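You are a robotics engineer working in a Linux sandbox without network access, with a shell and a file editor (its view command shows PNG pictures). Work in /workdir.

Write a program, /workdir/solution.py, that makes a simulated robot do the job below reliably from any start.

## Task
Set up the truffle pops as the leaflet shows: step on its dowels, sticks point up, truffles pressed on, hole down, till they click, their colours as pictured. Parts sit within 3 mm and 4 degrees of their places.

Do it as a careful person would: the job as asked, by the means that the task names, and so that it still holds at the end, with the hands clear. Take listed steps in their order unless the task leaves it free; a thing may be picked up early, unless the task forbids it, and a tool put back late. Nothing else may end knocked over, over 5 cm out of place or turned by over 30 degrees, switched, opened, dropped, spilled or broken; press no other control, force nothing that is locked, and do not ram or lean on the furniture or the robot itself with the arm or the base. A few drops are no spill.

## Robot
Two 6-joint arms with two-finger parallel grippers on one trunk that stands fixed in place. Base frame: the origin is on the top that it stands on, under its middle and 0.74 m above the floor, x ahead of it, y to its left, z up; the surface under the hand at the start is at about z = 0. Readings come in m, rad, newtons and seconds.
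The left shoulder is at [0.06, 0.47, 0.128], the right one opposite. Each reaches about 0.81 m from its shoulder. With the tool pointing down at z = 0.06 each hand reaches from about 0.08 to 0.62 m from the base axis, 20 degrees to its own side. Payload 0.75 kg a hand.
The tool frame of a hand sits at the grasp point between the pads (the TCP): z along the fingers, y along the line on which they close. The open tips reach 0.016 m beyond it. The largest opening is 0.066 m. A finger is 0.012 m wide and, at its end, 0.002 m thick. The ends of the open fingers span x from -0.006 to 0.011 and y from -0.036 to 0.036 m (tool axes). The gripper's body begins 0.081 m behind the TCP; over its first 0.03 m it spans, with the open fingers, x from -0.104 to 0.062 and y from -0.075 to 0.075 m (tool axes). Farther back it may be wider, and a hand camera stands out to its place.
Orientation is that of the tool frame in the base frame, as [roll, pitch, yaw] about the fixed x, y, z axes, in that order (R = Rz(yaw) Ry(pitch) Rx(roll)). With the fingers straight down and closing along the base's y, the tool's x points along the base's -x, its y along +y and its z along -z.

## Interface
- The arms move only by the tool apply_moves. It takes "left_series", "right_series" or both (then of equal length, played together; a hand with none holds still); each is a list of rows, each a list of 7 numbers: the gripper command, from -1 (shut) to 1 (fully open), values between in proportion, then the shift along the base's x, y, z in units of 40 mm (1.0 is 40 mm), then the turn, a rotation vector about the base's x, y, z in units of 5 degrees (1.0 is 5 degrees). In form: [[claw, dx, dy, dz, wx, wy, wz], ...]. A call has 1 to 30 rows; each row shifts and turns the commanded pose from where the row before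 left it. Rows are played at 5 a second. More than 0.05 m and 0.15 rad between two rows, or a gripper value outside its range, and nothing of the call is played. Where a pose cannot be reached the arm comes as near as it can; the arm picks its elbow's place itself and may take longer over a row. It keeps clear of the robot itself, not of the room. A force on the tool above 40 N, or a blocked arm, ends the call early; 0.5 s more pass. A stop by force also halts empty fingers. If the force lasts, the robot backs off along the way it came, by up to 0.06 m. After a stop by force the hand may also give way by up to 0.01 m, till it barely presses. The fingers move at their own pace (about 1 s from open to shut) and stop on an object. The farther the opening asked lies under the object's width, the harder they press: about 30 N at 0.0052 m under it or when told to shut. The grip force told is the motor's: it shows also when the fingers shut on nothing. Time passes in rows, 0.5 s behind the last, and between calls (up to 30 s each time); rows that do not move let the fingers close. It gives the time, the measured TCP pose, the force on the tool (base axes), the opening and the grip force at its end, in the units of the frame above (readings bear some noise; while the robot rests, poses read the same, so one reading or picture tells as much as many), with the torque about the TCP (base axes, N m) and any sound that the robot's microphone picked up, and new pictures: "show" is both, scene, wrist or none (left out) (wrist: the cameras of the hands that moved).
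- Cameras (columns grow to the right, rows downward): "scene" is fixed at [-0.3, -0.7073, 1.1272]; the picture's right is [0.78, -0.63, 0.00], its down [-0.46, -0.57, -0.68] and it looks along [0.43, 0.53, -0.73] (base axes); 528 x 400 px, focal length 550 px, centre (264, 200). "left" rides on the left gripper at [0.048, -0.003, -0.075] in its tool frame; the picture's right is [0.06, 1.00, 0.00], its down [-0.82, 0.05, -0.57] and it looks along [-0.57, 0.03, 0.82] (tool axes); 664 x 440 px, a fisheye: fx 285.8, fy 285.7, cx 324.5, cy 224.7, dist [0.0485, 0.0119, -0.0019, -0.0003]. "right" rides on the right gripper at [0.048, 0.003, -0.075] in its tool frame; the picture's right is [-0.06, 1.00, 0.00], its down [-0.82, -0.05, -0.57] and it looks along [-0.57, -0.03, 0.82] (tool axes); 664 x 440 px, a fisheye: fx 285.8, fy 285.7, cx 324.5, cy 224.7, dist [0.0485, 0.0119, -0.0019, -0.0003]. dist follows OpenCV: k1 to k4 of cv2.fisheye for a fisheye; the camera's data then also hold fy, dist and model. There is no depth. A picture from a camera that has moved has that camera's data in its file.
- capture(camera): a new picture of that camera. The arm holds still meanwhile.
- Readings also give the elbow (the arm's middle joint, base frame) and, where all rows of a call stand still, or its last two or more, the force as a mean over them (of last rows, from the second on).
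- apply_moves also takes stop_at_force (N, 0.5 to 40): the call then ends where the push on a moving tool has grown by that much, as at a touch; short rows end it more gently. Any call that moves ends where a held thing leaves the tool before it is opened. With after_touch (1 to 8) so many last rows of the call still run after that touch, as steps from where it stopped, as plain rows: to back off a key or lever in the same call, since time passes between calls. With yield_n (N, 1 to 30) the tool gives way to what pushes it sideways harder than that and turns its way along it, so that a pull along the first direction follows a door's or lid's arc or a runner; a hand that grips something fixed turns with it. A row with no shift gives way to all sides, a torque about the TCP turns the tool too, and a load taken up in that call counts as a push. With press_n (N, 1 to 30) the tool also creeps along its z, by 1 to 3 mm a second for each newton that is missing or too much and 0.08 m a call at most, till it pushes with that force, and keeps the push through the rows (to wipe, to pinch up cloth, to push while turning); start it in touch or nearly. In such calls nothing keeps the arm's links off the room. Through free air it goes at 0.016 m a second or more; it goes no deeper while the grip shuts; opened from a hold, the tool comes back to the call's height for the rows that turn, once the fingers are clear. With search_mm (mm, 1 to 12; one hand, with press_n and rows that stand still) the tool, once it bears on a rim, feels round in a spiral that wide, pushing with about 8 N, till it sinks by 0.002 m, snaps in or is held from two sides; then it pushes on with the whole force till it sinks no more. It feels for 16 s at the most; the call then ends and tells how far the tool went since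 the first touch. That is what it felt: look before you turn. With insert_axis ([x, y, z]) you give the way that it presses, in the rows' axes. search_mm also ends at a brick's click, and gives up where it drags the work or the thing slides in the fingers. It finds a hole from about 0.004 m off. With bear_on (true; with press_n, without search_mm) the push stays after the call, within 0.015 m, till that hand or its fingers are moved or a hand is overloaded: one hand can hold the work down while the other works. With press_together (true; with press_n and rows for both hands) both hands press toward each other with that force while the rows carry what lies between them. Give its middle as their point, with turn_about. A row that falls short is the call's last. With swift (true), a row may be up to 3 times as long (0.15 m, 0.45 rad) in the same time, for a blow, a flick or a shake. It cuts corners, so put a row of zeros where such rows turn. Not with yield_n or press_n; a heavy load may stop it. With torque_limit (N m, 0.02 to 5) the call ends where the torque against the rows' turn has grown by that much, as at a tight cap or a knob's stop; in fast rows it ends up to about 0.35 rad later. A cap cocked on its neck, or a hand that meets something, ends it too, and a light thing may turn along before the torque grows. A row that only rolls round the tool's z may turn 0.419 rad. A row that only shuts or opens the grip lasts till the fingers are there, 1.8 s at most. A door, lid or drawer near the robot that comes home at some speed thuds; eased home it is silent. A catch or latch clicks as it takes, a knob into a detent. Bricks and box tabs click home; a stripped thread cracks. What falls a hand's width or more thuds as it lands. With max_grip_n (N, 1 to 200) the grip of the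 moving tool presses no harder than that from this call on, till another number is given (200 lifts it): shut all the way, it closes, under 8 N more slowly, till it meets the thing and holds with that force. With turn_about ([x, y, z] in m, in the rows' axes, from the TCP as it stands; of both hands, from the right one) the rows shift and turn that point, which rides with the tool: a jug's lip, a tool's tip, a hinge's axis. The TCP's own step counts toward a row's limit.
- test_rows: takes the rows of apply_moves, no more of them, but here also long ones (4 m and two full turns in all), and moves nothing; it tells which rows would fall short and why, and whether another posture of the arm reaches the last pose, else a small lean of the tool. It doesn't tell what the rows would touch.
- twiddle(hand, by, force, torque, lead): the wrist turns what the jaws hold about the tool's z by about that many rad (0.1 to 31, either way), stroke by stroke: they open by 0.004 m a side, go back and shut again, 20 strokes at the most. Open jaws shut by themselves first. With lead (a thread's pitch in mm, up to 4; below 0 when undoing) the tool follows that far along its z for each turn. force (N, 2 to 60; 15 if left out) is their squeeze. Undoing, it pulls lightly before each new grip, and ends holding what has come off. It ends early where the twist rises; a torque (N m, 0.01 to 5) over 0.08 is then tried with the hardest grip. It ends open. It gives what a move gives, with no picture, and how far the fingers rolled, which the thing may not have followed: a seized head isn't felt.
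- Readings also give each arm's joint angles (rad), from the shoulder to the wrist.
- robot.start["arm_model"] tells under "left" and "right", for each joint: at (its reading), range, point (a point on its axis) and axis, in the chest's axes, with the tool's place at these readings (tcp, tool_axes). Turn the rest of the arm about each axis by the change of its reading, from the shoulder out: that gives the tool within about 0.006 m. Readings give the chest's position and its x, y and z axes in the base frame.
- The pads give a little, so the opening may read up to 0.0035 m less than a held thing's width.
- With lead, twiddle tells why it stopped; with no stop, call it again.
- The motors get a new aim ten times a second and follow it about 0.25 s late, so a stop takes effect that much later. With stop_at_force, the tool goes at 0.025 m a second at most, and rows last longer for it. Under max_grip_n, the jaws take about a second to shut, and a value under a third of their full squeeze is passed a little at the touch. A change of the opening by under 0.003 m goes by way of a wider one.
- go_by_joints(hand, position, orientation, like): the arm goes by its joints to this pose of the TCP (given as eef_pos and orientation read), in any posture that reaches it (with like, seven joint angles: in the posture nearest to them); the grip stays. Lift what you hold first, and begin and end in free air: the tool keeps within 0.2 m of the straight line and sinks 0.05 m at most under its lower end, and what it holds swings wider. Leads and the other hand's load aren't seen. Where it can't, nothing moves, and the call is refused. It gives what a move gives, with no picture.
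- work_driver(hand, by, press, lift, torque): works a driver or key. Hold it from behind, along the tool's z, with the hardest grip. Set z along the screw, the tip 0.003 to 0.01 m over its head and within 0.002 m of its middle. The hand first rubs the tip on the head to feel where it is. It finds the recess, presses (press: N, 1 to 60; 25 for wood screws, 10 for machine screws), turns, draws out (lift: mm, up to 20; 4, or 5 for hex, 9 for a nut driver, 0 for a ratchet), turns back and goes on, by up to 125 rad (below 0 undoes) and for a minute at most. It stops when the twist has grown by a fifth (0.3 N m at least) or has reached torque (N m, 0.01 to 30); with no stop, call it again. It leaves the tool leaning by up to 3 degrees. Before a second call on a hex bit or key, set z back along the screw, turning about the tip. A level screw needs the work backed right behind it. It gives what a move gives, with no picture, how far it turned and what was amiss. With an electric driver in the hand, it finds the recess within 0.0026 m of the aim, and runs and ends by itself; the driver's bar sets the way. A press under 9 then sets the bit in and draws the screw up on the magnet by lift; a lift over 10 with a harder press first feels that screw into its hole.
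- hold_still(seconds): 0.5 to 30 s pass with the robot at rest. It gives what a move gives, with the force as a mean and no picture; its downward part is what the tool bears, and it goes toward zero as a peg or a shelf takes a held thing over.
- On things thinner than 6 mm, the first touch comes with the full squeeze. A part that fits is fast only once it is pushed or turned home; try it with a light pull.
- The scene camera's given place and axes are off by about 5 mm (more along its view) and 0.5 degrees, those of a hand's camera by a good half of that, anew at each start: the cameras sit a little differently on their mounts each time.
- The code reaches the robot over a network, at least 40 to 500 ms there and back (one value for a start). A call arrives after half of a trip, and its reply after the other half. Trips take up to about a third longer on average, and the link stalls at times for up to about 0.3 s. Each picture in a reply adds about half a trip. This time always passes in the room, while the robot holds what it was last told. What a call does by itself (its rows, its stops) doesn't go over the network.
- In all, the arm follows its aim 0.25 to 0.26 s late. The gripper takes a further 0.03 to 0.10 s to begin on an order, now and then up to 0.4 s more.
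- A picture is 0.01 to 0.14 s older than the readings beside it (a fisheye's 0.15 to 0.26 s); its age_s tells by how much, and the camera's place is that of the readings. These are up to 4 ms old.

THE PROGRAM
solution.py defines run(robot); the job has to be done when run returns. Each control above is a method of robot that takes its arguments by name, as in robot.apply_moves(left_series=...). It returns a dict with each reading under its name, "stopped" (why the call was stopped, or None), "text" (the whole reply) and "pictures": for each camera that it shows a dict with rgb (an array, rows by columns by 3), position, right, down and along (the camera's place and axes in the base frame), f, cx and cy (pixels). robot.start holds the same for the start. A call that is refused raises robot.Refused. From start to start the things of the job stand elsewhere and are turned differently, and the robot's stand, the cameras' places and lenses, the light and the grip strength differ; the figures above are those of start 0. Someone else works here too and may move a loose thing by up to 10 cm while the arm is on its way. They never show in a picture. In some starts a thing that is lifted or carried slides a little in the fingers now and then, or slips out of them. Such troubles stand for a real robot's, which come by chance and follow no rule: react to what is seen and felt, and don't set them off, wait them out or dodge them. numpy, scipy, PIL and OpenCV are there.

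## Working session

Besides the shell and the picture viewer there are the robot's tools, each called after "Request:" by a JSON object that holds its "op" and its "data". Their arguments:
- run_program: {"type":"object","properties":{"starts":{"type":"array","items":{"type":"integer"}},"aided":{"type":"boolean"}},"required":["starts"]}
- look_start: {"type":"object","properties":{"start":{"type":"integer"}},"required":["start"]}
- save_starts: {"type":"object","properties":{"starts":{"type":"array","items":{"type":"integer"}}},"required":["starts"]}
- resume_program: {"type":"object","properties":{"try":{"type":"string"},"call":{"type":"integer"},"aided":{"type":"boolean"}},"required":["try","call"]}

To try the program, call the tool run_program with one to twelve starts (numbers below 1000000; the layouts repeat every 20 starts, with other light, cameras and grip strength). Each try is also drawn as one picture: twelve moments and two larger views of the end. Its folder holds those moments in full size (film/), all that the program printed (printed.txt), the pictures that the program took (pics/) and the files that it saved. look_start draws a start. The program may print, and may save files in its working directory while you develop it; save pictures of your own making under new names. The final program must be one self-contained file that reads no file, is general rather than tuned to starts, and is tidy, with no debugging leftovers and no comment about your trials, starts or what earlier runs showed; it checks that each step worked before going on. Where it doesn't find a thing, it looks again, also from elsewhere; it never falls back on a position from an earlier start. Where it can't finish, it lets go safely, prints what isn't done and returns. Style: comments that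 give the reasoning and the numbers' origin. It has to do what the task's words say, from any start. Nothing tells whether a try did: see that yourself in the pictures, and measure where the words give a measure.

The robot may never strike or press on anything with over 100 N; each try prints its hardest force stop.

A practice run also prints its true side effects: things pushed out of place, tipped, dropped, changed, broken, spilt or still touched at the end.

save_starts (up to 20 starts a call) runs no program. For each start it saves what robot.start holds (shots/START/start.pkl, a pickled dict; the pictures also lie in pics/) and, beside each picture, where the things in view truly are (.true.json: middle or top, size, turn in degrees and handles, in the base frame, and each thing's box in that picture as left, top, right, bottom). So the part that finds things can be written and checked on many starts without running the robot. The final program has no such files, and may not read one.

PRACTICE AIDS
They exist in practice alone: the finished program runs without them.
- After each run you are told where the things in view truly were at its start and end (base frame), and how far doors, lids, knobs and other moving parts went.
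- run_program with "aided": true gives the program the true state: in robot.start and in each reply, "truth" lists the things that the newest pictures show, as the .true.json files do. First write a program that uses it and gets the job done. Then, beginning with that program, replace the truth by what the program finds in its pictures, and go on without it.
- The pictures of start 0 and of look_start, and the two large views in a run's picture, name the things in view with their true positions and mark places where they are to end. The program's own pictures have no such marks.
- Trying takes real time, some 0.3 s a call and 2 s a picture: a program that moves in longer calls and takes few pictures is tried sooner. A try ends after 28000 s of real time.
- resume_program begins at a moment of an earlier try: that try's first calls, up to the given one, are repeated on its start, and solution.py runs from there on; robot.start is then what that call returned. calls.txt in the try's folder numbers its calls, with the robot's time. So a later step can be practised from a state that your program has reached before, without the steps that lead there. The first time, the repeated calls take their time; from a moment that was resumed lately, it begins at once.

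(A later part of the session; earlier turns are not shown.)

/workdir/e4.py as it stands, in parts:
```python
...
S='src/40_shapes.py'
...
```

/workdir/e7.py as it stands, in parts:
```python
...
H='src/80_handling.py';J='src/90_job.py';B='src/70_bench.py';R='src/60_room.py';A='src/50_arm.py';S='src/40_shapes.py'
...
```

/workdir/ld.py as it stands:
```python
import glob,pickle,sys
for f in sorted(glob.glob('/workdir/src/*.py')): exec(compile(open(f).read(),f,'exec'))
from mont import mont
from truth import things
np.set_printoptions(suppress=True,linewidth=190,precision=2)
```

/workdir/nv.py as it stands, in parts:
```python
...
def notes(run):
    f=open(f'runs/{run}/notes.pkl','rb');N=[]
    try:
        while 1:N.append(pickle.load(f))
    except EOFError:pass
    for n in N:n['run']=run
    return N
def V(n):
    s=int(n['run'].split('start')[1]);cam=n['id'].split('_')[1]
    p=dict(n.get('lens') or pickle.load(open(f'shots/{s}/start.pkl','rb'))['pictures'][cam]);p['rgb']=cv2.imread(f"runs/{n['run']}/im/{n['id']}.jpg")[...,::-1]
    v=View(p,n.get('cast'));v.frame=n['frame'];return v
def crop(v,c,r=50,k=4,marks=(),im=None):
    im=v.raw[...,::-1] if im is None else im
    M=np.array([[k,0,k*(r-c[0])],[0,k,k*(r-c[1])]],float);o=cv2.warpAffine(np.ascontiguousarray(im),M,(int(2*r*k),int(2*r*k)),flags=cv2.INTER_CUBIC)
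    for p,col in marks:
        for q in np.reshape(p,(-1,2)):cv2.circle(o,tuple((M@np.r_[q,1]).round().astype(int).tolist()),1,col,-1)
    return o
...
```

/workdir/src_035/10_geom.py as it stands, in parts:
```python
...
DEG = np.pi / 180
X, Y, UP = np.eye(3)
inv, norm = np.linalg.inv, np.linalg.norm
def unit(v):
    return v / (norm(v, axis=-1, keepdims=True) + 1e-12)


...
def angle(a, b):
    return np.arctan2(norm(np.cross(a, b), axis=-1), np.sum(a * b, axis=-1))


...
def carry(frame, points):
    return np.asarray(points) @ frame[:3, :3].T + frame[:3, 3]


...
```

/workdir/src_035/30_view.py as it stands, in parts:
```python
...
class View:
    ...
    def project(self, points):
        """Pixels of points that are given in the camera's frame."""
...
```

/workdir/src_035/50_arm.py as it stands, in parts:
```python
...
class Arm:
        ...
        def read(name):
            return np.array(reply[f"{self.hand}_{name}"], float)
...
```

Request:
{"op": "run_program", "data": {"starts": [137,267,300,301,302,303,304,305,306,307,308,309]}}

```text
start 137: the program ran to its end; ended at 1286 s after 523 calls; force stops 0; side effects: none; picture: runs/035_start137/film.png
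truly, at the start (base frame, m): pop stand middle [0.216, 0.113, 0.034], turned -68.0 degrees; upper step middle [0.479, 0.195, 0.029], turned 93.0 degrees; pop stick middle [0.359, 0.363, 0.07], turned -90.0 degrees; pop stick middle [0.359, 0.321, 0.07], turned -90.0 degrees; pop stick middle [0.359, 0.279, 0.07], turned -90.0 degrees; pop stick middle [0.359, 0.237, 0.07], turned -90.0 degrees; pop stick middle [0.409, 0.363, 0.07], turned -90.0 degrees; pop stick middle [0.409, 0.321, 0.07], turned -90.0 degrees; pop stick middle [0.409, 0.279, 0.07], turned -90.0 degrees; pop stick middle [0.409, 0.237, 0.07], turned -90.0 degrees; raspberry truffle middle [0.344, -0.178, 0.033], turned -107.0 degrees; cocoa truffle middle [0.243, -0.056, 0.029], turned -26.0 degrees; almond truffle middle [0.449, -0.487, 0.016], turned 53.0 degrees; raspberry truffle middle [0.422, -0.032, 0.029], turned -107.0 degrees; almond truffle middle [0.483, -0.132, 0.029], turned -74.0 degrees; raspberry truffle middle [0.393, -0.248, 0.033], turned 178.0 degrees
truly, at the end (base frame, m): pop stand middle [0.216, 0.113, 0.034], turned -68.0 degrees; upper step middle [0.243, 0.124, 0.055], turned 112.0 degrees; pop stick middle [0.161, 0.178, 0.072], turned -159.0 degrees; pop stick middle [0.177, 0.127, 0.072], turned -82.0 degrees; pop stick middle [0.201, 0.077, 0.072], turned -81.0 degrees; pop stick middle [0.221, 0.028, 0.072], turned -98.0 degrees; pop stick middle [0.211, 0.2, 0.102], turned -155.0 degrees; pop stick middle [0.231, 0.149, 0.102], turned -70.0 degrees; pop stick middle [0.251, 0.099, 0.102], turned -80.0 degrees; pop stick middle [0.272, 0.049, 0.102], turned -79.0 degrees; raspberry truffle middle [0.163, 0.179, 0.121], turned 20.0 degrees; cocoa truffle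 middle [0.175, 0.126, 0.121], turned -48.0 degrees; almond truffle middle [0.203, 0.076, 0.121], turned -58.0 degrees; raspberry truffle middle [0.229, 0.148, 0.151], turned -117.0 degrees; almond truffle middle [0.209, 0.201, 0.151], turned 71.0 degrees; raspberry truffle middle [0.222, 0.029, 0.121], turned -145.0 degrees
The truffle pops are set up.

start 267: the program ran to its end; ended at 1254 s after 493 calls; force stops 0; side effects: none; picture: runs/035_start267/film.png
truly, at the start (base frame, m): pop stand middle [0.188, -0.163, 0.034], turned 86.0 degrees; upper step middle [0.389, -0.04, 0.029], turned -90.0 degrees; pop stick middle [0.309, 0.263, 0.07], turned -90.0 degrees; pop stick middle [0.309, 0.221, 0.07], turned -90.0 degrees; pop stick middle [0.309, 0.179, 0.07], turned -90.0 degrees; pop stick middle [0.309, 0.137, 0.07], turned -90.0 degrees; pop stick middle [0.359, 0.263, 0.07], turned -90.0 degrees; pop stick middle [0.359, 0.221, 0.07], turned -90.0 degrees; pop stick middle [0.359, 0.179, 0.07], turned -90.0 degrees; pop stick middle [0.359, 0.137, 0.07], turned -90.0 degrees; raspberry truffle middle [0.302, -0.09, 0.029], turned -69.0 degrees; cocoa truffle middle [0.381, -0.354, 0.033], turned 13.0 degrees; almond truffle middle [0.318, -0.143, 0.029], turned -89.0 degrees; raspberry truffle middle [0.459, -0.089, 0.029], turned -127.0 degrees; almond truffle middle [0.445, -0.309, 0.029], turned 18.0 degrees; raspberry truffle middle [0.428, -0.413, 0.029], turned -145.0 degrees
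truly, at the end (base frame, m): pop stand middle [0.188, -0.163, 0.034], turned 86.0 degrees; upper step middle [0.159, -0.161, 0.055], turned -94.0 degrees; pop stick middle [0.155, -0.243, 0.102], turned 26.0 degrees; pop stick middle [0.163, -0.134, 0.102], turned -95.0 degrees; pop stick middle [0.166, -0.079, 0.102], turned -126.0 degrees; pop stick middle [0.156, -0.186, 0.102], turned -170.0 degrees; pop stick middle [0.21, -0.245, 0.072], turned -19.0 degrees; pop stick middle [0.214, -0.191, 0.072], turned -123.0 degrees; pop stick middle [0.218, -0.136, 0.072], turned -154.0 degrees; pop stick middle [0.221, -0.084, 0.072], turned -124.0 degrees; raspberry truffle middle [0.155, -0.184, 0.151], turned -29.0 degrees; cocoa truffle middle [0.165, -0.135, 0.151], turned 83.0 degrees; almond truffle middle [0.168, -0.077, 0.151], turned -95.0 degrees; raspberry truffle middle [0.219, -0.083, 0.121], turned 4.0 degrees; almond truffle middle [0.156, -0.245, 0.151], turned -78.0 degrees; raspberry truffle middle [0.208, -0.245, 0.121], turned -15.0 degrees
Setback: the truffle doesn't go down its stick.
The truffle pops are set up.

start 300: the program ran to its end; ended at 1259 s after 476 calls; force stops 0; side effects: none; picture: runs/035_start300/film.png
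truly, at the start (base frame, m): pop stand middle [0.2, 0.093, 0.034], turned -141.0 degrees; upper step middle [0.461, 0.28, 0.029], turned 89.0 degrees; pop stick middle [0.309, 0.363, 0.07], turned -90.0 degrees; pop stick middle [0.309, 0.321, 0.07], turned -90.0 degrees; pop stick middle [0.309, 0.279, 0.07], turned -90.0 degrees; pop stick middle [0.309, 0.237, 0.07], turned -90.0 degrees; pop stick middle [0.359, 0.363, 0.07], turned -90.0 degrees; pop stick middle [0.359, 0.321, 0.07], turned -90.0 degrees; pop stick middle [0.359, 0.279, 0.07], turned -90.0 degrees; pop stick middle [0.359, 0.237, 0.07], turned -90.0 degrees; raspberry truffle middle [0.365, -0.386, 0.015], turned -128.0 degrees; cocoa truffle middle [0.254, -0.232, 0.03], turned -154.0 degrees; almond truffle middle [0.401, -0.022, 0.029], turned 13.0 degrees; raspberry truffle middle [0.395, 0.052, 0.029], turned -178.0 degrees; almond truffle middle [0.445, -0.147, 0.029], turned -86.0 degrees; raspberry truffle middle [0.381, -0.154, 0.033], turned 136.0 degrees
truly, at the end (base frame, m): pop stand middle [0.2, 0.093, 0.034], turned -141.0 degrees; upper step middle [0.219, 0.07, 0.055], turned 39.0 degrees; pop stick middle [0.163, 0.099, 0.072], turned -156.0 degrees; pop stick middle [0.24, 0.086, 0.102], turned -81.0 degrees; pop stick middle [0.283, 0.12, 0.102], turned -97.0 degrees; pop stick middle [0.119, 0.066, 0.072], turned -141.0 degrees; pop stick middle [0.246, 0.165, 0.072], turned -131.0 degrees; pop stick middle [0.205, 0.132, 0.072], turned -81.0 degrees; pop stick middle [0.199, 0.052, 0.102], turned -78.0 degrees; pop stick middle [0.157, 0.02, 0.102], turned -95.0 degrees; raspberry truffle middle [0.119, 0.067, 0.121], turned -165.0 degrees; cocoa truffle middle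 [0.201, 0.051, 0.151], turned -83.0 degrees; almond truffle middle [0.284, 0.118, 0.151], turned 22.0 degrees; raspberry truffle middle [0.241, 0.084, 0.151], turned 101.0 degrees; almond truffle middle [0.159, 0.02, 0.151], turned -63.0 degrees; raspberry truffle middle [0.248, 0.163, 0.121], turned -136.0 degrees
The truffle pops are set up.

start 301: the program ran to its end; ended at 1359 s after 558 calls; force stops 0; side effects: none; picture: runs/035_start301/film.png
truly, at the start (base frame, m): pop stand middle [0.199, -0.004, 0.034], turned -64.0 degrees; upper step middle [0.434, 0.062, 0.029], turned -99.0 degrees; pop stick middle [0.303, 0.301, 0.07], turned -91.0 degrees; pop stick middle [0.302, 0.259, 0.07], turned -91.0 degrees; pop stick middle [0.301, 0.217, 0.07], turned -91.0 degrees; pop stick middle [0.301, 0.175, 0.07], turned -91.0 degrees; pop stick middle [0.353, 0.301, 0.07], turned -91.0 degrees; pop stick middle [0.352, 0.259, 0.07], turned -91.0 degrees; pop stick middle [0.351, 0.217, 0.07], turned -91.0 degrees; pop stick middle [0.351, 0.175, 0.07], turned -91.0 degrees; raspberry truffle middle [0.229, -0.343, 0.029], turned -91.0 degrees; cocoa truffle middle [0.225, -0.232, 0.029], turned -146.0 degrees; almond truffle middle [0.244, -0.483, 0.016], turned -33.0 degrees; raspberry truffle middle [0.42, -0.323, 0.029], turned 4.0 degrees; almond truffle middle [0.162, -0.207, 0.029], turned -166.0 degrees; raspberry truffle middle [0.317, -0.289, 0.033], turned -78.0 degrees
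truly, at the end (base frame, m): pop stand middle [0.199, -0.004, 0.034], turned -64.0 degrees; upper step middle [0.225, 0.009, 0.055], turned -64.0 degrees; pop stick middle [0.259, -0.063, 0.102], turned -87.0 degrees; pop stick middle [0.235, -0.015, 0.102], turned -110.0 degrees; pop stick middle [0.215, 0.032, 0.102], turned -109.0 degrees; pop stick middle [0.192, 0.083, 0.102], turned -112.0 degrees; pop stick middle [0.209, -0.089, 0.072], turned -94.0 degrees; pop stick middle [0.186, -0.04, 0.072], turned -109.0 degrees; raspberry truffle middle [0.21, -0.088, 0.121], turned 175.0 degrees; cocoa truffle middle [0.157, 0.008, 0.121], turned -89.0 degrees; almond truffle middle [0.257, -0.062, 0.151], turned 83.0 degrees; raspberry truffle middle [0.14, 0.053, 0.121], turned 16.0 degrees; almond truffle middle [0.194, 0.084, 0.151], turned -96.0 degrees; raspberry truffle middle [0.217, 0.032, 0.151], turned -22.0 degrees; cocoa truffle middle [0.233, -0.015, 0.151], turned 0.0 degrees; almond truffle middle [0.188, -0.039, 0.121], turned 8.0 degrees
Setback: the right arm fell short.
The truffle pops are set up.

start 302: the program ran to its end; ended at 1397 s after 484 calls; force stops 0; side effects: none; picture: runs/035_start302/film.png
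truly, at the start (base frame, m): pop stand middle [0.165, 0.086, 0.034], turned 101.0 degrees; upper step middle [0.384, 0.057, 0.029], turned -90.0 degrees; pop stick middle [0.304, 0.36, 0.07], turned -90.0 degrees; pop stick middle [0.304, 0.318, 0.07], turned -90.0 degrees; pop stick middle [0.304, 0.276, 0.07], turned -90.0 degrees; pop stick middle [0.304, 0.234, 0.07], turned -90.0 degrees; pop stick middle [0.354, 0.36, 0.07], turned -90.0 degrees; pop stick middle [0.354, 0.318, 0.07], turned -90.0 degrees; pop stick middle [0.354, 0.276, 0.07], turned -90.0 degrees; pop stick middle [0.354, 0.234, 0.07], turned -90.0 degrees; raspberry truffle middle [0.318, 0.13, 0.029], turned -83.0 degrees; cocoa truffle middle [0.471, -0.195, 0.029], turned -165.0 degrees; almond truffle middle [0.196, -0.219, 0.029], turned 51.0 degrees; raspberry truffle middle [0.297, -0.312, 0.033], turned -71.0 degrees; almond truffle middle [0.455, -0.288, 0.029], turned 159.0 degrees; raspberry truffle middle [0.201, -0.434, 0.015], turned 172.0 degrees
truly, at the end (base frame, m): pop stand middle [0.164, 0.086, 0.034], turned 101.0 degrees; upper step middle [0.136, 0.081, 0.055], turned -79.0 degrees; pop stick middle [0.12, 0.162, 0.102], turned -153.0 degrees; pop stick middle [0.129, 0.107, 0.102], turned -88.0 degrees; pop stick middle [0.209, 0.011, 0.072], turned -113.0 degrees; pop stick middle [0.196, 0.065, 0.072], turned -114.0 degrees; pop stick middle [0.186, 0.118, 0.072], turned -89.0 degrees; pop stick middle [0.148, 0.001, 0.102], turned -88.0 degrees; raspberry truffle middle [0.136, 0.054, 0.151], turned -131.0 degrees; cocoa truffle middle [0.126, 0.108, 0.151], turned -46.0 degrees; almond truffle middle [0.146, 0.002, 0.151], turned -56.0 degrees; raspberry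 truffle middle [0.175, 0.173, 0.121], turned -124.0 degrees; almond truffle middle [0.183, 0.118, 0.121], turned 50.0 degrees; raspberry truffle middle [0.212, 0.01, 0.122], turned 145.0 degrees; cocoa truffle middle [0.193, 0.065, 0.121], turned -135.0 degrees; almond truffle middle [0.118, 0.163, 0.151], turned -107.0 degrees
The truffle pops are set up.

start 303: the program ran to its end; ended at 1296 s after 527 calls; force stops 0; side effects: none; picture: runs/035_start303/film.png
truly, at the start (base frame, m): pop stand middle [0.175, 0.106, 0.034], turned -135.0 degrees; upper step middle [0.417, 0.197, 0.029], turned 94.0 degrees; pop stick middle [0.304, 0.413, 0.07], turned -91.0 degrees; pop stick middle [0.304, 0.371, 0.07], turned -91.0 degrees; pop stick middle [0.303, 0.329, 0.07], turned -91.0 degrees; pop stick middle [0.303, 0.287, 0.07], turned -91.0 degrees; pop stick middle [0.354, 0.412, 0.07], turned -91.0 degrees; pop stick middle [0.354, 0.37, 0.07], turned -91.0 degrees; pop stick middle [0.353, 0.328, 0.07], turned -91.0 degrees; pop stick middle [0.353, 0.286, 0.07], turned -91.0 degrees; raspberry truffle middle [0.239, -0.163, 0.029], turned -47.0 degrees; cocoa truffle middle [0.432, -0.217, 0.029], turned 52.0 degrees; almond truffle middle [0.29, -0.346, 0.015], turned -175.0 degrees; raspberry truffle middle [0.407, -0.309, 0.029], turned -153.0 degrees; almond truffle middle [0.213, -0.268, 0.029], turned 20.0 degrees; raspberry truffle middle [0.293, -0.071, 0.033], turned 51.0 degrees
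truly, at the end (base frame, m): pop stand middle [0.175, 0.106, 0.034], turned -135.0 degrees; upper step middle [0.196, 0.085, 0.055], turned 45.0 degrees; pop stick middle [0.254, 0.141, 0.102], turned -138.0 degrees; pop stick middle [0.216, 0.105, 0.102], turned -75.0 degrees; pop stick middle [0.212, 0.185, 0.072], turned -105.0 degrees; pop stick middle [0.096, 0.069, 0.072], turned -165.0 degrees; pop stick middle [0.137, 0.107, 0.072], turned -150.0 degrees; pop stick middle [0.177, 0.067, 0.102], turned -88.0 degrees; pop stick middle [0.139, 0.029, 0.102], turned -89.0 degrees; raspberry truffle middle [0.211, 0.187, 0.121], turned 7.0 degrees; cocoa truffle middle [0.175, 0.149, 0.121], turned 141.0 degrees; almond truffle middle [0.139, 0.108, 0.121], turned -34.0 degrees; raspberry truffle middle [0.094, 0.069, 0.121], turned -107.0 degrees; almond truffle middle [0.14, 0.031, 0.151], turned 21.0 degrees; raspberry truffle middle [0.216, 0.107, 0.151], turned 95.0 degrees; cocoa truffle middle [0.178, 0.069, 0.151], turned -147.0 degrees
The truffle pops are set up.

start 304: the program ran to its end; ended at 1290 s after 478 calls; force stops 0; side effects: none; picture: runs/035_start304/film.png
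truly, at the start (base frame, m): pop stand middle [0.236, 0.004, 0.034], turned -89.0 degrees; upper step middle [0.432, 0.039, 0.029], turned 96.0 degrees; pop stick middle [0.292, 0.308, 0.07], turned -89.0 degrees; pop stick middle [0.292, 0.266, 0.07], turned -89.0 degrees; pop stick middle [0.293, 0.224, 0.07], turned -89.0 degrees; pop stick middle [0.293, 0.182, 0.07], turned -89.0 degrees; pop stick middle [0.342, 0.308, 0.07], turned -89.0 degrees; pop stick middle [0.342, 0.266, 0.07], turned -89.0 degrees; pop stick middle [0.343, 0.224, 0.07], turned -89.0 degrees; pop stick middle [0.343, 0.182, 0.07], turned -89.0 degrees; raspberry truffle middle [0.209, -0.363, 0.029], turned 103.0 degrees; cocoa truffle middle [0.417, -0.369, 0.03], turned 133.0 degrees; almond truffle middle [0.282, -0.285, 0.033], turned -44.0 degrees; raspberry truffle middle [0.139, 0.01, 0.029], turned -68.0 degrees; almond truffle middle [0.381, -0.508, 0.015], turned -158.0 degrees; raspberry truffle middle [0.469, -0.244, 0.029], turned 101.0 degrees
truly, at the end (base frame, m): pop stand middle [0.236, 0.004, 0.034], turned -89.0 degrees; upper step middle [0.265, 0.004, 0.055], turned 91.0 degrees; pop stick middle [0.268, -0.077, 0.102], turned -107.0 degrees; pop stick middle [0.267, -0.023, 0.102], turned -103.0 degrees; pop stick middle [0.263, 0.031, 0.102], turned -88.0 degrees; pop stick middle [0.266, 0.085, 0.102], turned -104.0 degrees; pop stick middle [0.21, -0.077, 0.072], turned -119.0 degrees; pop stick middle [0.209, -0.024, 0.072], turned -89.0 degrees; raspberry truffle middle [0.211, -0.077, 0.121], turned 13.0 degrees; cocoa truffle middle [0.203, 0.033, 0.121], turned -179.0 degrees; almond truffle middle [0.268, 0.085, 0.151], turned 35.0 degrees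; raspberry truffle middle [0.261, 0.031, 0.151], turned -144.0 degrees; almond truffle middle [0.211, -0.024, 0.121], turned -145.0 degrees; raspberry truffle middle [0.21, 0.084, 0.121], turned 148.0 degrees; cocoa truffle middle [0.27, -0.023, 0.151], turned -25.0 degrees; almond truffle middle [0.27, -0.076, 0.151], turned -32.0 degrees
Setback: stopped in row 11 (right hand): the held thing left the tool; the commanded pose is now the measured one.
The truffle has slipped out of the right hand.
The truffle pops are set up.

start 305: the program ran to its end; ended at 1362 s after 535 calls; force stops 0; side effects: none; picture: runs/035_start305/film.png
truly, at the start (base frame, m): pop stand middle [0.227, -0.013, 0.033], turned 154.0 degrees; upper step middle [0.424, 0.002, 0.029], turned -91.0 degrees; pop stick middle [0.352, 0.307, 0.07], turned -91.0 degrees; pop stick middle [0.351, 0.265, 0.07], turned -91.0 degrees; pop stick middle [0.35, 0.223, 0.07], turned -91.0 degrees; pop stick middle [0.349, 0.181, 0.07], turned -91.0 degrees; pop stick middle [0.402, 0.305, 0.07], turned -91.0 degrees; pop stick middle [0.401, 0.263, 0.07], turned -91.0 degrees; pop stick middle [0.4, 0.221, 0.07], turned -91.0 degrees; pop stick middle [0.399, 0.179, 0.07], turned -91.0 degrees; raspberry truffle middle [0.474, -0.163, 0.029], turned 39.0 degrees; cocoa truffle middle [0.495, -0.316, 0.029], turned 113.0 degrees; almond truffle middle [0.284, -0.191, 0.03], turned 161.0 degrees; raspberry truffle middle [0.399, -0.475, 0.016], turned 75.0 degrees; almond truffle middle [0.218, -0.142, 0.029], turned -149.0 degrees; raspberry truffle middle [0.355, -0.261, 0.033], turned 142.0 degrees
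truly, at the end (base frame, m): pop stand middle [0.227, -0.013, 0.033], turned 154.0 degrees; upper step middle [0.214, -0.039, 0.054], turned -26.0 degrees; pop stick middle [0.285, -0.073, 0.102], turned -145.0 degrees; pop stick middle [0.236, -0.049, 0.101], turned -123.0 degrees; pop stick middle [0.187, -0.027, 0.1], turned -106.0 degrees; pop stick middle [0.138, -0.003, 0.099], turned -131.0 degrees; pop stick middle [0.31, -0.023, 0.072], turned -101.0 degrees; pop stick middle [0.263, 0.003, 0.072], turned -101.0 degrees; pop stick middle [0.213, 0.025, 0.071], turned -101.0 degrees; pop stick middle [0.165, 0.05, 0.07], turned -162.0 degrees; raspberry truffle middle [0.233, -0.048, 0.151], turned 125.0 degrees; cocoa truffle middle [0.262, 0.005, 0.121], turned 145.0 degrees; almond truffle middle [0.282, -0.072, 0.151], turned -76.0 degrees; raspberry truffle middle [0.307, -0.023, 0.122], turned -108.0 degrees; almond truffle middle [0.135, -0.002, 0.149], turned -174.0 degrees; raspberry truffle middle [0.162, 0.051, 0.119], turned 175.0 degrees
The truffle pops are set up.

start 306: the program ran to its end; ended at 1176 s after 477 calls; force stops 0; side effects: none; picture: runs/035_start306/film.png
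truly, at the start (base frame, m): pop stand middle [0.181, -0.02, 0.034], turned 83.0 degrees; upper step middle [0.382, -0.034, 0.029], turned -90.0 degrees; pop stick middle [0.301, 0.268, 0.07], turned -90.0 degrees; pop stick middle [0.301, 0.226, 0.07], turned -90.0 degrees; pop stick middle [0.301, 0.184, 0.07], turned -90.0 degrees; pop stick middle [0.301, 0.142, 0.07], turned -90.0 degrees; pop stick middle [0.351, 0.269, 0.07], turned -90.0 degrees; pop stick middle [0.351, 0.227, 0.07], turned -90.0 degrees; pop stick middle [0.351, 0.185, 0.07], turned -90.0 degrees; pop stick middle [0.351, 0.143, 0.07], turned -90.0 degrees; raspberry truffle middle [0.324, -0.156, 0.029], turned -124.0 degrees; cocoa truffle middle [0.336, -0.346, 0.033], turned -15.0 degrees; almond truffle middle [0.186, -0.258, 0.029], turned 10.0 degrees; raspberry truffle middle [0.372, -0.445, 0.029], turned 95.0 degrees; almond truffle middle [0.421, -0.176, 0.029], turned 9.0 degrees; raspberry truffle middle [0.219, -0.328, 0.029], turned 74.0 degrees
truly, at the end (base frame, m): pop stand middle [0.181, -0.02, 0.034], turned 84.0 degrees; upper step middle [0.152, -0.017, 0.055], turned -96.0 degrees; pop stick middle [0.143, -0.096, 0.102], turned -83.0 degrees; pop stick middle [0.151, -0.043, 0.102], turned -112.0 degrees; pop stick middle [0.157, 0.011, 0.102], turned -111.0 degrees; pop stick middle [0.163, 0.065, 0.102], turned -96.0 degrees; pop stick middle [0.202, -0.103, 0.072], turned -157.0 degrees; pop stick middle [0.205, -0.049, 0.072], turned -126.0 degrees; pop stick middle [0.211, 0.004, 0.072], turned -103.0 degrees; pop stick middle [0.219, 0.059, 0.072], turned -126.0 degrees; raspberry truffle middle [0.153, -0.041, 0.151], turned -131.0 degrees; cocoa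 truffle middle [0.204, -0.048, 0.121], turned 88.0 degrees; almond truffle middle [0.209, 0.006, 0.121], turned 4.0 degrees; raspberry truffle middle [0.203, -0.103, 0.121], turned 142.0 degrees; almond truffle middle [0.165, 0.066, 0.151], turned 33.0 degrees; raspberry truffle middle [0.219, 0.061, 0.121], turned 84.0 degrees
Setback: the right hand has no proper hold of the step.
Setback: stopped in row 1 (right hand): the held thing left the tool; the commanded pose is now the measured one.
The step has slipped out of the right hand.
Setback: the truffle has turned in the fingers.
The truffle pops are set up.

start 307: the program ran to its end; ended at 1295 s after 483 calls; force stops 0; side effects: none; picture: runs/035_start307/film.png
truly, at the start (base frame, m): pop stand middle [0.188, -0.163, 0.034], turned 86.0 degrees; upper step middle [0.389, -0.04, 0.029], turned -90.0 degrees; pop stick middle [0.309, 0.263, 0.07], turned -90.0 degrees; pop stick middle [0.309, 0.221, 0.07], turned -90.0 degrees; pop stick middle [0.309, 0.179, 0.07], turned -90.0 degrees; pop stick middle [0.309, 0.137, 0.07], turned -90.0 degrees; pop stick middle [0.359, 0.263, 0.07], turned -90.0 degrees; pop stick middle [0.359, 0.221, 0.07], turned -90.0 degrees; pop stick middle [0.359, 0.179, 0.07], turned -90.0 degrees; pop stick middle [0.359, 0.137, 0.07], turned -90.0 degrees; raspberry truffle middle [0.302, -0.09, 0.029], turned -69.0 degrees; cocoa truffle middle [0.381, -0.354, 0.033], turned 13.0 degrees; almond truffle middle [0.318, -0.143, 0.029], turned -89.0 degrees; raspberry truffle middle [0.459, -0.089, 0.029], turned -127.0 degrees; almond truffle middle [0.445, -0.309, 0.029], turned 18.0 degrees; raspberry truffle middle [0.428, -0.413, 0.029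], turned -145.0 degrees
truly, at the end (base frame, m): pop stand middle [0.188, -0.163, 0.034], turned 86.0 degrees; upper step middle [0.159, -0.161, 0.055], turned -94.0 degrees; pop stick middle [0.155, -0.243, 0.102], turned 26.0 degrees; pop stick middle [0.163, -0.133, 0.102], turned -94.0 degrees; pop stick middle [0.164, -0.079, 0.102], turned -122.0 degrees; pop stick middle [0.156, -0.186, 0.102], turned -153.0 degrees; pop stick middle [0.212, -0.247, 0.072], turned -21.0 degrees; pop stick middle [0.214, -0.191, 0.072], turned -123.0 degrees; pop stick middle [0.218, -0.137, 0.072], turned -154.0 degrees; pop stick middle [0.221, -0.084, 0.072], turned -125.0 degrees; raspberry truffle middle [0.155, -0.185, 0.151], turned -29.0 degrees; cocoa truffle middle [0.164, -0.131, 0.151], turned 83.0 degrees; almond truffle middle [0.163, -0.077, 0.151], turned -93.0 degrees; raspberry truffle middle [0.219, -0.083, 0.121], turned 3.0 degrees; almond truffle middle [0.156, -0.245, 0.151], turned -92.0 degrees; raspberry truffle middle [0.212, -0.248, 0.121], turned -14.0 degrees
The truffle pops are set up.

start 308: the program ran to its end; ended at 1230 s after 503 calls; force stops 0; side effects: none; picture: runs/035_start308/film.png
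truly, at the start (base frame, m): pop stand middle [0.182, 0.135, 0.034], turned 107.0 degrees; upper step middle [0.389, 0.01, 0.029], turned -90.0 degrees; pop stick middle [0.309, 0.313, 0.07], turned -90.0 degrees; pop stick middle [0.309, 0.271, 0.07], turned -90.0 degrees; pop stick middle [0.309, 0.229, 0.07], turned -90.0 degrees; pop stick middle [0.309, 0.187, 0.07], turned -90.0 degrees; pop stick middle [0.359, 0.313, 0.07], turned -90.0 degrees; pop stick middle [0.359, 0.271, 0.07], turned -90.0 degrees; pop stick middle [0.359, 0.229, 0.07], turned -90.0 degrees; pop stick middle [0.359, 0.187, 0.07], turned -90.0 degrees; raspberry truffle middle [0.425, -0.223, 0.029], turned 41.0 degrees; cocoa truffle middle [0.322, -0.118, 0.03], turned 36.0 degrees; almond truffle middle [0.182, -0.117, 0.029], turned -83.0 degrees; raspberry truffle middle [0.332, 0.104, 0.029], turned 128.0 degrees; almond truffle middle [0.341, -0.438, 0.015], turned 110.0 degrees; raspberry truffle middle [0.239, -0.075, 0.029], turned 119.0 degrees
truly, at the end (base frame, m): pop stand middle [0.181, 0.135, 0.034], turned 107.0 degrees; upper step middle [0.153, 0.127, 0.055], turned -73.0 degrees; pop stick middle [0.215, 0.118, 0.072], turned -145.0 degrees; pop stick middle [0.144, 0.153, 0.102], turned -105.0 degrees; pop stick middle [0.127, 0.204, 0.102], turned 129.0 degrees; pop stick middle [0.235, 0.065, 0.072], turned -113.0 degrees; pop stick middle [0.199, 0.169, 0.072], turned -104.0 degrees; pop stick middle [0.16, 0.1, 0.102], turned -87.0 degrees; pop stick middle [0.175, 0.049, 0.102], turned -82.0 degrees; raspberry truffle middle [0.236, 0.064, 0.122], turned -47.0 degrees; cocoa truffle middle [0.141, 0.154, 0.151], turned -98.0 degrees; almond truffle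 middle [0.125, 0.205, 0.151], turned 177.0 degrees; raspberry truffle middle [0.157, 0.1, 0.151], turned 100.0 degrees; almond truffle middle [0.197, 0.169, 0.121], turned -52.0 degrees; raspberry truffle middle [0.181, 0.22, 0.121], turned 32.0 degrees; cocoa truffle middle [0.213, 0.118, 0.121], turned -139.0 degrees
Setback: the step isn't where it was.
The truffle pops are set up.

start 309: the program ran to its end; ended at 1419 s after 557 calls; force stops 0; side effects: none; picture: runs/035_start309/film.png
truly, at the start (base frame, m): pop stand middle [0.239, 0.063, 0.034], turned -175.0 degrees; upper step middle [0.389, 0.11, 0.029], turned -90.0 degrees; pop stick middle [0.309, 0.413, 0.07], turned -90.0 degrees; pop stick middle [0.309, 0.371, 0.07], turned -90.0 degrees; pop stick middle [0.309, 0.329, 0.07], turned -90.0 degrees; pop stick middle [0.309, 0.287, 0.07], turned -90.0 degrees; pop stick middle [0.359, 0.413, 0.07], turned -90.0 degrees; pop stick middle [0.359, 0.371, 0.07], turned -90.0 degrees; pop stick middle [0.359, 0.329, 0.07], turned -90.0 degrees; pop stick middle [0.359, 0.287, 0.07], turned -90.0 degrees; raspberry truffle middle [0.28, -0.302, 0.029], turned 59.0 degrees; cocoa truffle middle [0.194, -0.154, 0.029], turned 123.0 degrees; almond truffle middle [0.21, -0.236, 0.029], turned -41.0 degrees; raspberry truffle middle [0.289, -0.215, 0.033], turned 143.0 degrees; almond truffle middle [0.231, -0.052, 0.029], turned -168.0 degrees; raspberry truffle middle [0.438, -0.116, 0.029], turned 161.0 degrees
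truly, at the end (base frame, m): pop stand middle [0.239, 0.063, 0.034], turned -175.0 degrees; upper step middle [0.242, 0.034, 0.055], turned 5.0 degrees; pop stick middle [0.163, 0.028, 0.102], turned -145.0 degrees; pop stick middle [0.216, 0.031, 0.102], turned -84.0 degrees; pop stick middle [0.319, 0.1, 0.072], turned -86.0 degrees; pop stick middle [0.265, 0.094, 0.072], turned -116.0 degrees; pop stick middle [0.157, 0.085, 0.072], turned -160.0 degrees; pop stick middle [0.27, 0.038, 0.102], turned -85.0 degrees; pop stick middle [0.322, 0.043, 0.102], turned -67.0 degrees; raspberry truffle middle [0.159, 0.084, 0.121], turned 33.0 degrees; cocoa truffle middle [0.218, 0.029, 0.151], turned 98.0 degrees; almond truffle middle [0.214, 0.09, 0.121], turned -4.0 degrees; raspberry truffle middle [0.32, 0.102, 0.121], turned 175.0 degrees; almond truffle middle [0.165, 0.028, 0.151], turned 167.0 degrees; raspberry truffle middle [0.271, 0.04, 0.151], turned 180.0 degrees; cocoa truffle middle [0.268, 0.094, 0.121], turned 60.0 degrees
Setback: the almond truffle isn't where it was.
Setback: the truffle doesn't go down its stick.
The truffle pops are set up.
```

```bash
cd /workdir; for s in 267 309 306; do echo == $s; grep -v " fit " runs/035_start$s/log.txt | grep -B9 -E "SETBACK the truffle (doesn|has turned)" | cut -c1-130; done; echo == 301; grep -v " fit " runs/035_start301/log.txt | grep -B4 -A3 "fell short" | cut -c1-260
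```

```text
== 267
[392 998]    point 6 [ 0.6  2.5 -0. ] 0.41 0.37 None
[394 1002]      settle [-1.1 -1.3  2.2]
[395 1005]      settle [ 1.4 -0.5 -1. ]
[396 1007]      settle [0.1 0.5 0.6]
[397 1009]       skin 0.7
[397 1009]    load moved [0.3 0.  1.7] [-1.4 27.3  3. ]
[397 1009]    over [ 1.3 -1.6 12.4] [-1.7 26.6  2.6] [1.  0.5 5.8] None
[398 1011]       skin 0.23
[398 1011]    over [ 1.4 -0.1  9.3] [-1.1 26.4  2.9] [0.8 2.1 6.1] None
[398 1011] SETBACK the truffle doesn't go down its stick 
== 309
[508 1295]      settle [-0.   2.4  0.5]
[509 1298]      settle [ 0.2 -0.7 -0.9]
[510 1300]      settle [-0.3 -0.7  0.2]
[511 1302]       skin 0.55
[511 1302]    load moved [2.1 0.2 1.8] [-1.6 32.7 -1.3]
[511 1302]    over [ 3.7 -0.9 13.7] [-1.8 32.1 -1.1] [-0.3 -1.   6.1] None
[512 1305]       skin 0.2
[512 1305]    load moved [0.5 0.  1.4] [-0. -0. -0.]
[512 1305]    over [ 5.  -1.1 11.3] [-0.5 32.7 -0.5] [-0.1 -0.4  5.6] None
[512 1305] SETBACK the truffle doesn't go down its stick 
== 306
[387 955]      settle [-0.6 -1.2  3.5]
[388 957]      settle [-1.1  0.6  0.4]
[389 959]      settle [0.7 0.7 0.5]
[390 961]      settle [-0.5  0.8 -0.4]
[391 964]       skin 0.22
[391 964]    load moved [3.3 0.3 3.7] [-0.  0. -0.]
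[391 964]    over [ 5.   0.5 13.4] [-0.4 -0.5 -0.1] [1.1 0.3 4.8] None
[392 966]    over [ 4.6  1.3 12.6] [-1.   0.1  0. ] [ 0.9 -0.6  6.5] None
[392 966]    MISSED truffle 0 0
[393 968] SETBACK the truffle has turned in the fingers 
== 301
[345 823]      ball [ 417.4 -320.1   30.5] 0.095 0.83 dark 1.06 tilt 0 None
[350 837]    hole left 0 0.92 0.37071094 None
[350 837]    hole off [ 1.3  1.8 -0.3] tilt 56
[352 848]    >> right hand out of reach, approached as far as the arm can: row 25 (row 25: the arm is stretched; short by 0.004 m and 0.052 rad)
[352 848] SETBACK the right arm fell short 
[358 875]    point 4 [-1. -0. -0.] 0.55 0.44 None
[360 879]      settle [ 1.1 -1.2  2.7]
[361 881]      settle [-0.5 -1.  -0.3]
```

View /workdir/runs/035_start304/film.png

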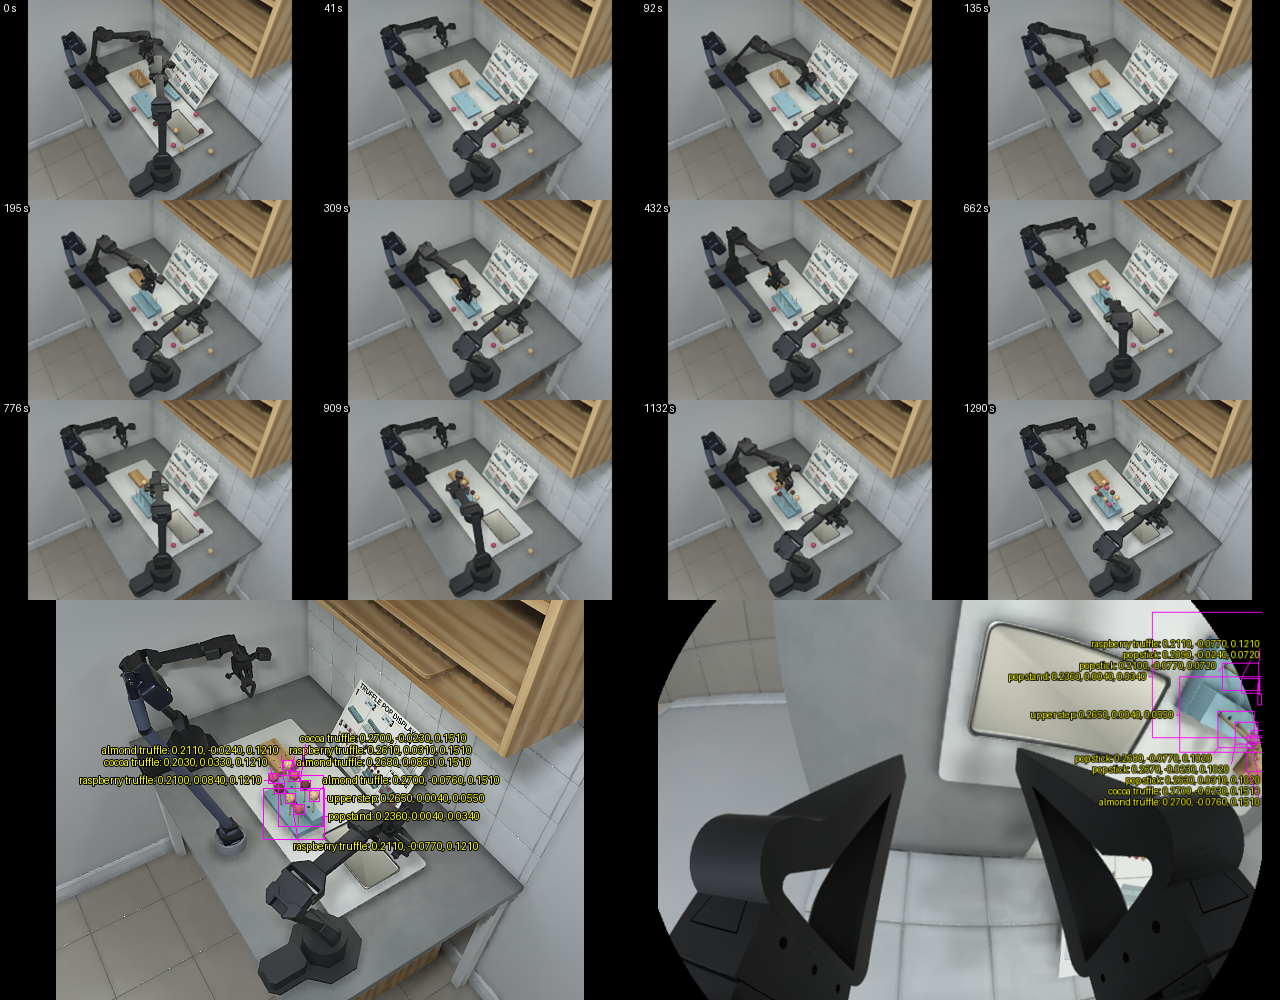

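```bash
cd /workdir && cat > t_pt2.py <<'E'
from nv import *
import glob,re,os
def arr(s):return [np.array(x.split(),float) for x in re.findall(r'\[([-\d. e]+)\]',s)]
R=[];T=[]
for d in sorted(glob.glob('runs/02[157]_*')+glob.glob('runs/03[45]_*')):
    if not os.path.exists(d+'/notes.pkl'):continue
    A=notes(d[5:]);N={int(n['id'][:4]):n for n in A if n['tag']=='point'};H={int(n['id'][:4]):n for n in A if n['tag']=='thread'}
    L=open(d+'/log.txt').read().splitlines();on=False
    for i,l in enumerate(L):
        on|='TRUFFLE' in l
        if on and ' point ' in l:
            n=N[int(arr(l)[0][0])];eye=inv(n['T0'])[:3,3];away=-unit(eye*[1,1,0]);off=arr(l)[1]
            roll=0;over=None;lost=False
            for m in L[i+1:i+60]:
                if 'settle' in m:roll=0;lost=False;st=arr(m)[1];k=int(arr(m)[0][0])
                if 'skin' in m:lost=float(m.split()[-1])<.3
                if 'load moved' in m:roll=arr(m)[2][1]
                if ' over ' in m:over=arr(m)[1];break
                if ' point ' in m or 'SETBACK' in m:break
            if over is not None:
                h=H[k];aw=unit((h['seat'][:3,3]-h['frame'][:3,3])*[1,1,0])
                R.append([int(d[5:8]),int(d.split('start')[1]),k,off@away,st@aw,h['seat'][:3,0]@aw,roll,lost,over[0],over[2],angle(eye-UP*.1,UP)/DEG])
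                if d[5:8]=='035' and over[2]>12:
                    v=V(n);P=lambda F:v.project(carry(F,np.outer([.02,.1],UP)))
                    T.append(crop(v,P(n['T']).mean(axis=0),50,4,[(P(n['T']),(0,0,255)),(P(n['T0']),(0,255,0))]))
R=np.array(R);np.set_printoptions(precision=1,suppress=True,linewidth=150)
print(len(R),np.percentile(R[:,3:],[5,25,50,75,95],axis=0))
print(R[(np.abs(R[:,6])>2)|(R[:,7]>0)|(R[:,9]>11)])
cv2.imwrite('v/m.png',np.hstack(T))
E
python3 t_pt2.py
```

```text
477 [[-1.6 -0.6  1.   0.   0.  -1.2  6.2 18.9]
 [-0.2 -0.3  1.   0.   0.  -0.6  7.2 21.9]
 [ 0.3 -0.   1.   0.   0.  -0.2  7.7 27.6]
 [ 1.   0.3  1.   0.   0.   0.3  8.4 30.8]
 [ 4.1  0.6  1.   0.   0.   1.1 10.1 36. ]]
[[ 21.  102.  332.    0.8  -0.4   1.    0.    0.   -0.4  13.4  19.2]
 [ 21.  105.  353.    1.6   0.7   1.   22.1   0.    0.5  13.8  28.5]
 [ 25.  113.  339.    2.    0.1   1.    0.    0.    1.   11.7  18.9]
 [ 27.  120.  346.   -2.9   0.8   1.    0.    0.   -0.7  12.1  19.4]
 [ 27.  120.  398.   -0.4   0.6   1.    0.    1.    1.2   8.8  29.1]
 [ 27.  128.  252.    4.1  -0.6   1.    0.    1.   -0.3   7.4  34.1]
 [ 27.  128.  424.    4.8   0.4   1.   -3.    0.    0.3   8.1  29.6]
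 [ 27.  129.  478.    4.5   0.3   1.    0.    1.    4.   13.2  27. ]
 [ 34.  137.  292.    0.5   0.6   1.    0.    1.    0.1   8.3  22. ]
 [ 34.  137.  475.    0.9   0.2   1.    0.    0.    0.7  11.9  30. ]
 [ 34.  243.  428.    2.1   0.3   1.   22.3   0.    4.5  12.6  28.4]
 [ 34.  248.  229.    3.3  -0.1   1.    0.    1.   -0.5   7.9  31.2]
 [ 34.  267.  378.    3.9  -0.2   1.   31.5   0.    1.5  11.4  28.7]
 [ 34.  267.  463.    4.7  -0.3   1.    0.    1.    3.8  12.1  25.7]
 [ 35.  137.  490.    1.6   0.    1.    0.    0.    0.8  11.8  31.1]
 [ 35.  267.  396.    2.2   0.3   1.   27.3   0.    1.3  12.4  28.6]
 [ 35.  306.  390.    4.2   0.9   1.    0.    1.    5.   13.4  29.3]
 [ 35.  309.  510.    2.9   0.2   1.   32.7   0.    3.7  13.7  28.6]]
```

View /workdir/v/m.png

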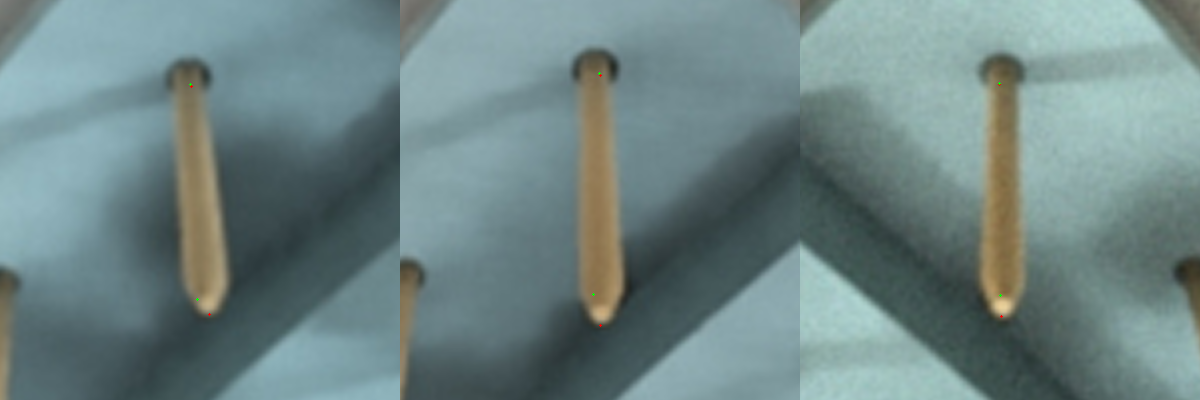

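```bash
cd /workdir && grep -n "def stick_match" -A34 src/40_shapes.py; cat > t_pt3.py <<'E'
from nv import *
import glob,re,os
T=[];S=[]
for d in sorted(glob.glob('runs/035_*')):
    A=notes(d[5:]);first=min(int(n['id'][:4]) for n in A if n['tag']=='rims')
    S+=[n for n in A if n['tag']=='point' and int(n['id'][:4])>first]
for n in S[::4][:24]:
    v=V(n);P=lambda F:v.project(carry(F,UP*.1))
    T.append(crop(v,P(n['T']),14,7,[(P(n['T']),(0,0,255)),(P(n['T0']),(0,255,0))]))
cv2.imwrite('v/m.png',np.vstack([np.hstack(T[i:i+6]) for i in range(0,24,6)]))
E
python3 t_pt3.py
```

```text
128:def stick_match(view, frame, feet, ways, buried=0.0, shaded=False):
129-    """The contrast, up to 1, at the sides, the point and the foot of sticks that are tried out.
130-
131-    Feet and directions are given in `frame`, which itself is given in the camera's. Between the
132-    fingers the point is `shaded`, and shows by its darkness more than by its colour.
133-    """
134-    feet, ways = carry(frame, feet), ways @ frame[:3, :3].T
135-    side = unit(np.cross(ways, feet))
136-    tips, near = feet + ways * STICK_LENGTH, np.cross(ways, side)
137-    colour = view.tint("tan")
138-    at_point = colour - 0.5 * np.log(view.light + 5) if shaded else colour
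139-
140-    def contrast(image, points, outward):
141-        step = outward * norm(points, axis=-1, keepdims=True) * 1.3 / view.focal[0]
142-        inner, outer = (sample(image, view.project(points + k * step)) for k in (-1, 1))
143-        return np.tanh((inner - outer) / 0.3) * view.shows(view.project(points))
144-
145-    def flanks(image, lengths):
146-        radii = np.interp(lengths, [0.092, STICK_LENGTH], [STICK_RADIUS, POINT_RADIUS])[:, None]
147-        axis = feet[:, None] + ways[:, None] * lengths[:, None]
148-        return sum(contrast(image, axis + radii * s[:, None], s[:, None]).mean(axis=1) for s in (side, -side)) / 2
149-
150-    # From above, the point's far rim and the foot's near rim end the outline. The foot may be
151-    # seen against a black hole, into which a mere share of colour would spread.
152-    point = np.minimum(contrast(at_point, tips - near * POINT_RADIUS, unit(np.cross(tips, side))),
153-                       flanks(at_point, np.array([0.095, 0.097, 0.099])))
154-    foot = contrast(view.shade["tan"] / (0.4 * view.white), feet + near * STICK_RADIUS, unit(np.cross(side, feet)))
155-    return flanks(colour, np.linspace(buried + 0.005, 0.090, 11)), point, foot
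156-
157-
158-class Stick:
159-    """A stick's pose fitted near a guess (camera frame; origin at the foot, z to the point).
160-
161-    It may have swung about the place `pivot` above its foot. `ranges` are those of grid: the
162-    lean toward x and y, and the slide along itself. `shift` is one more, along x.
```

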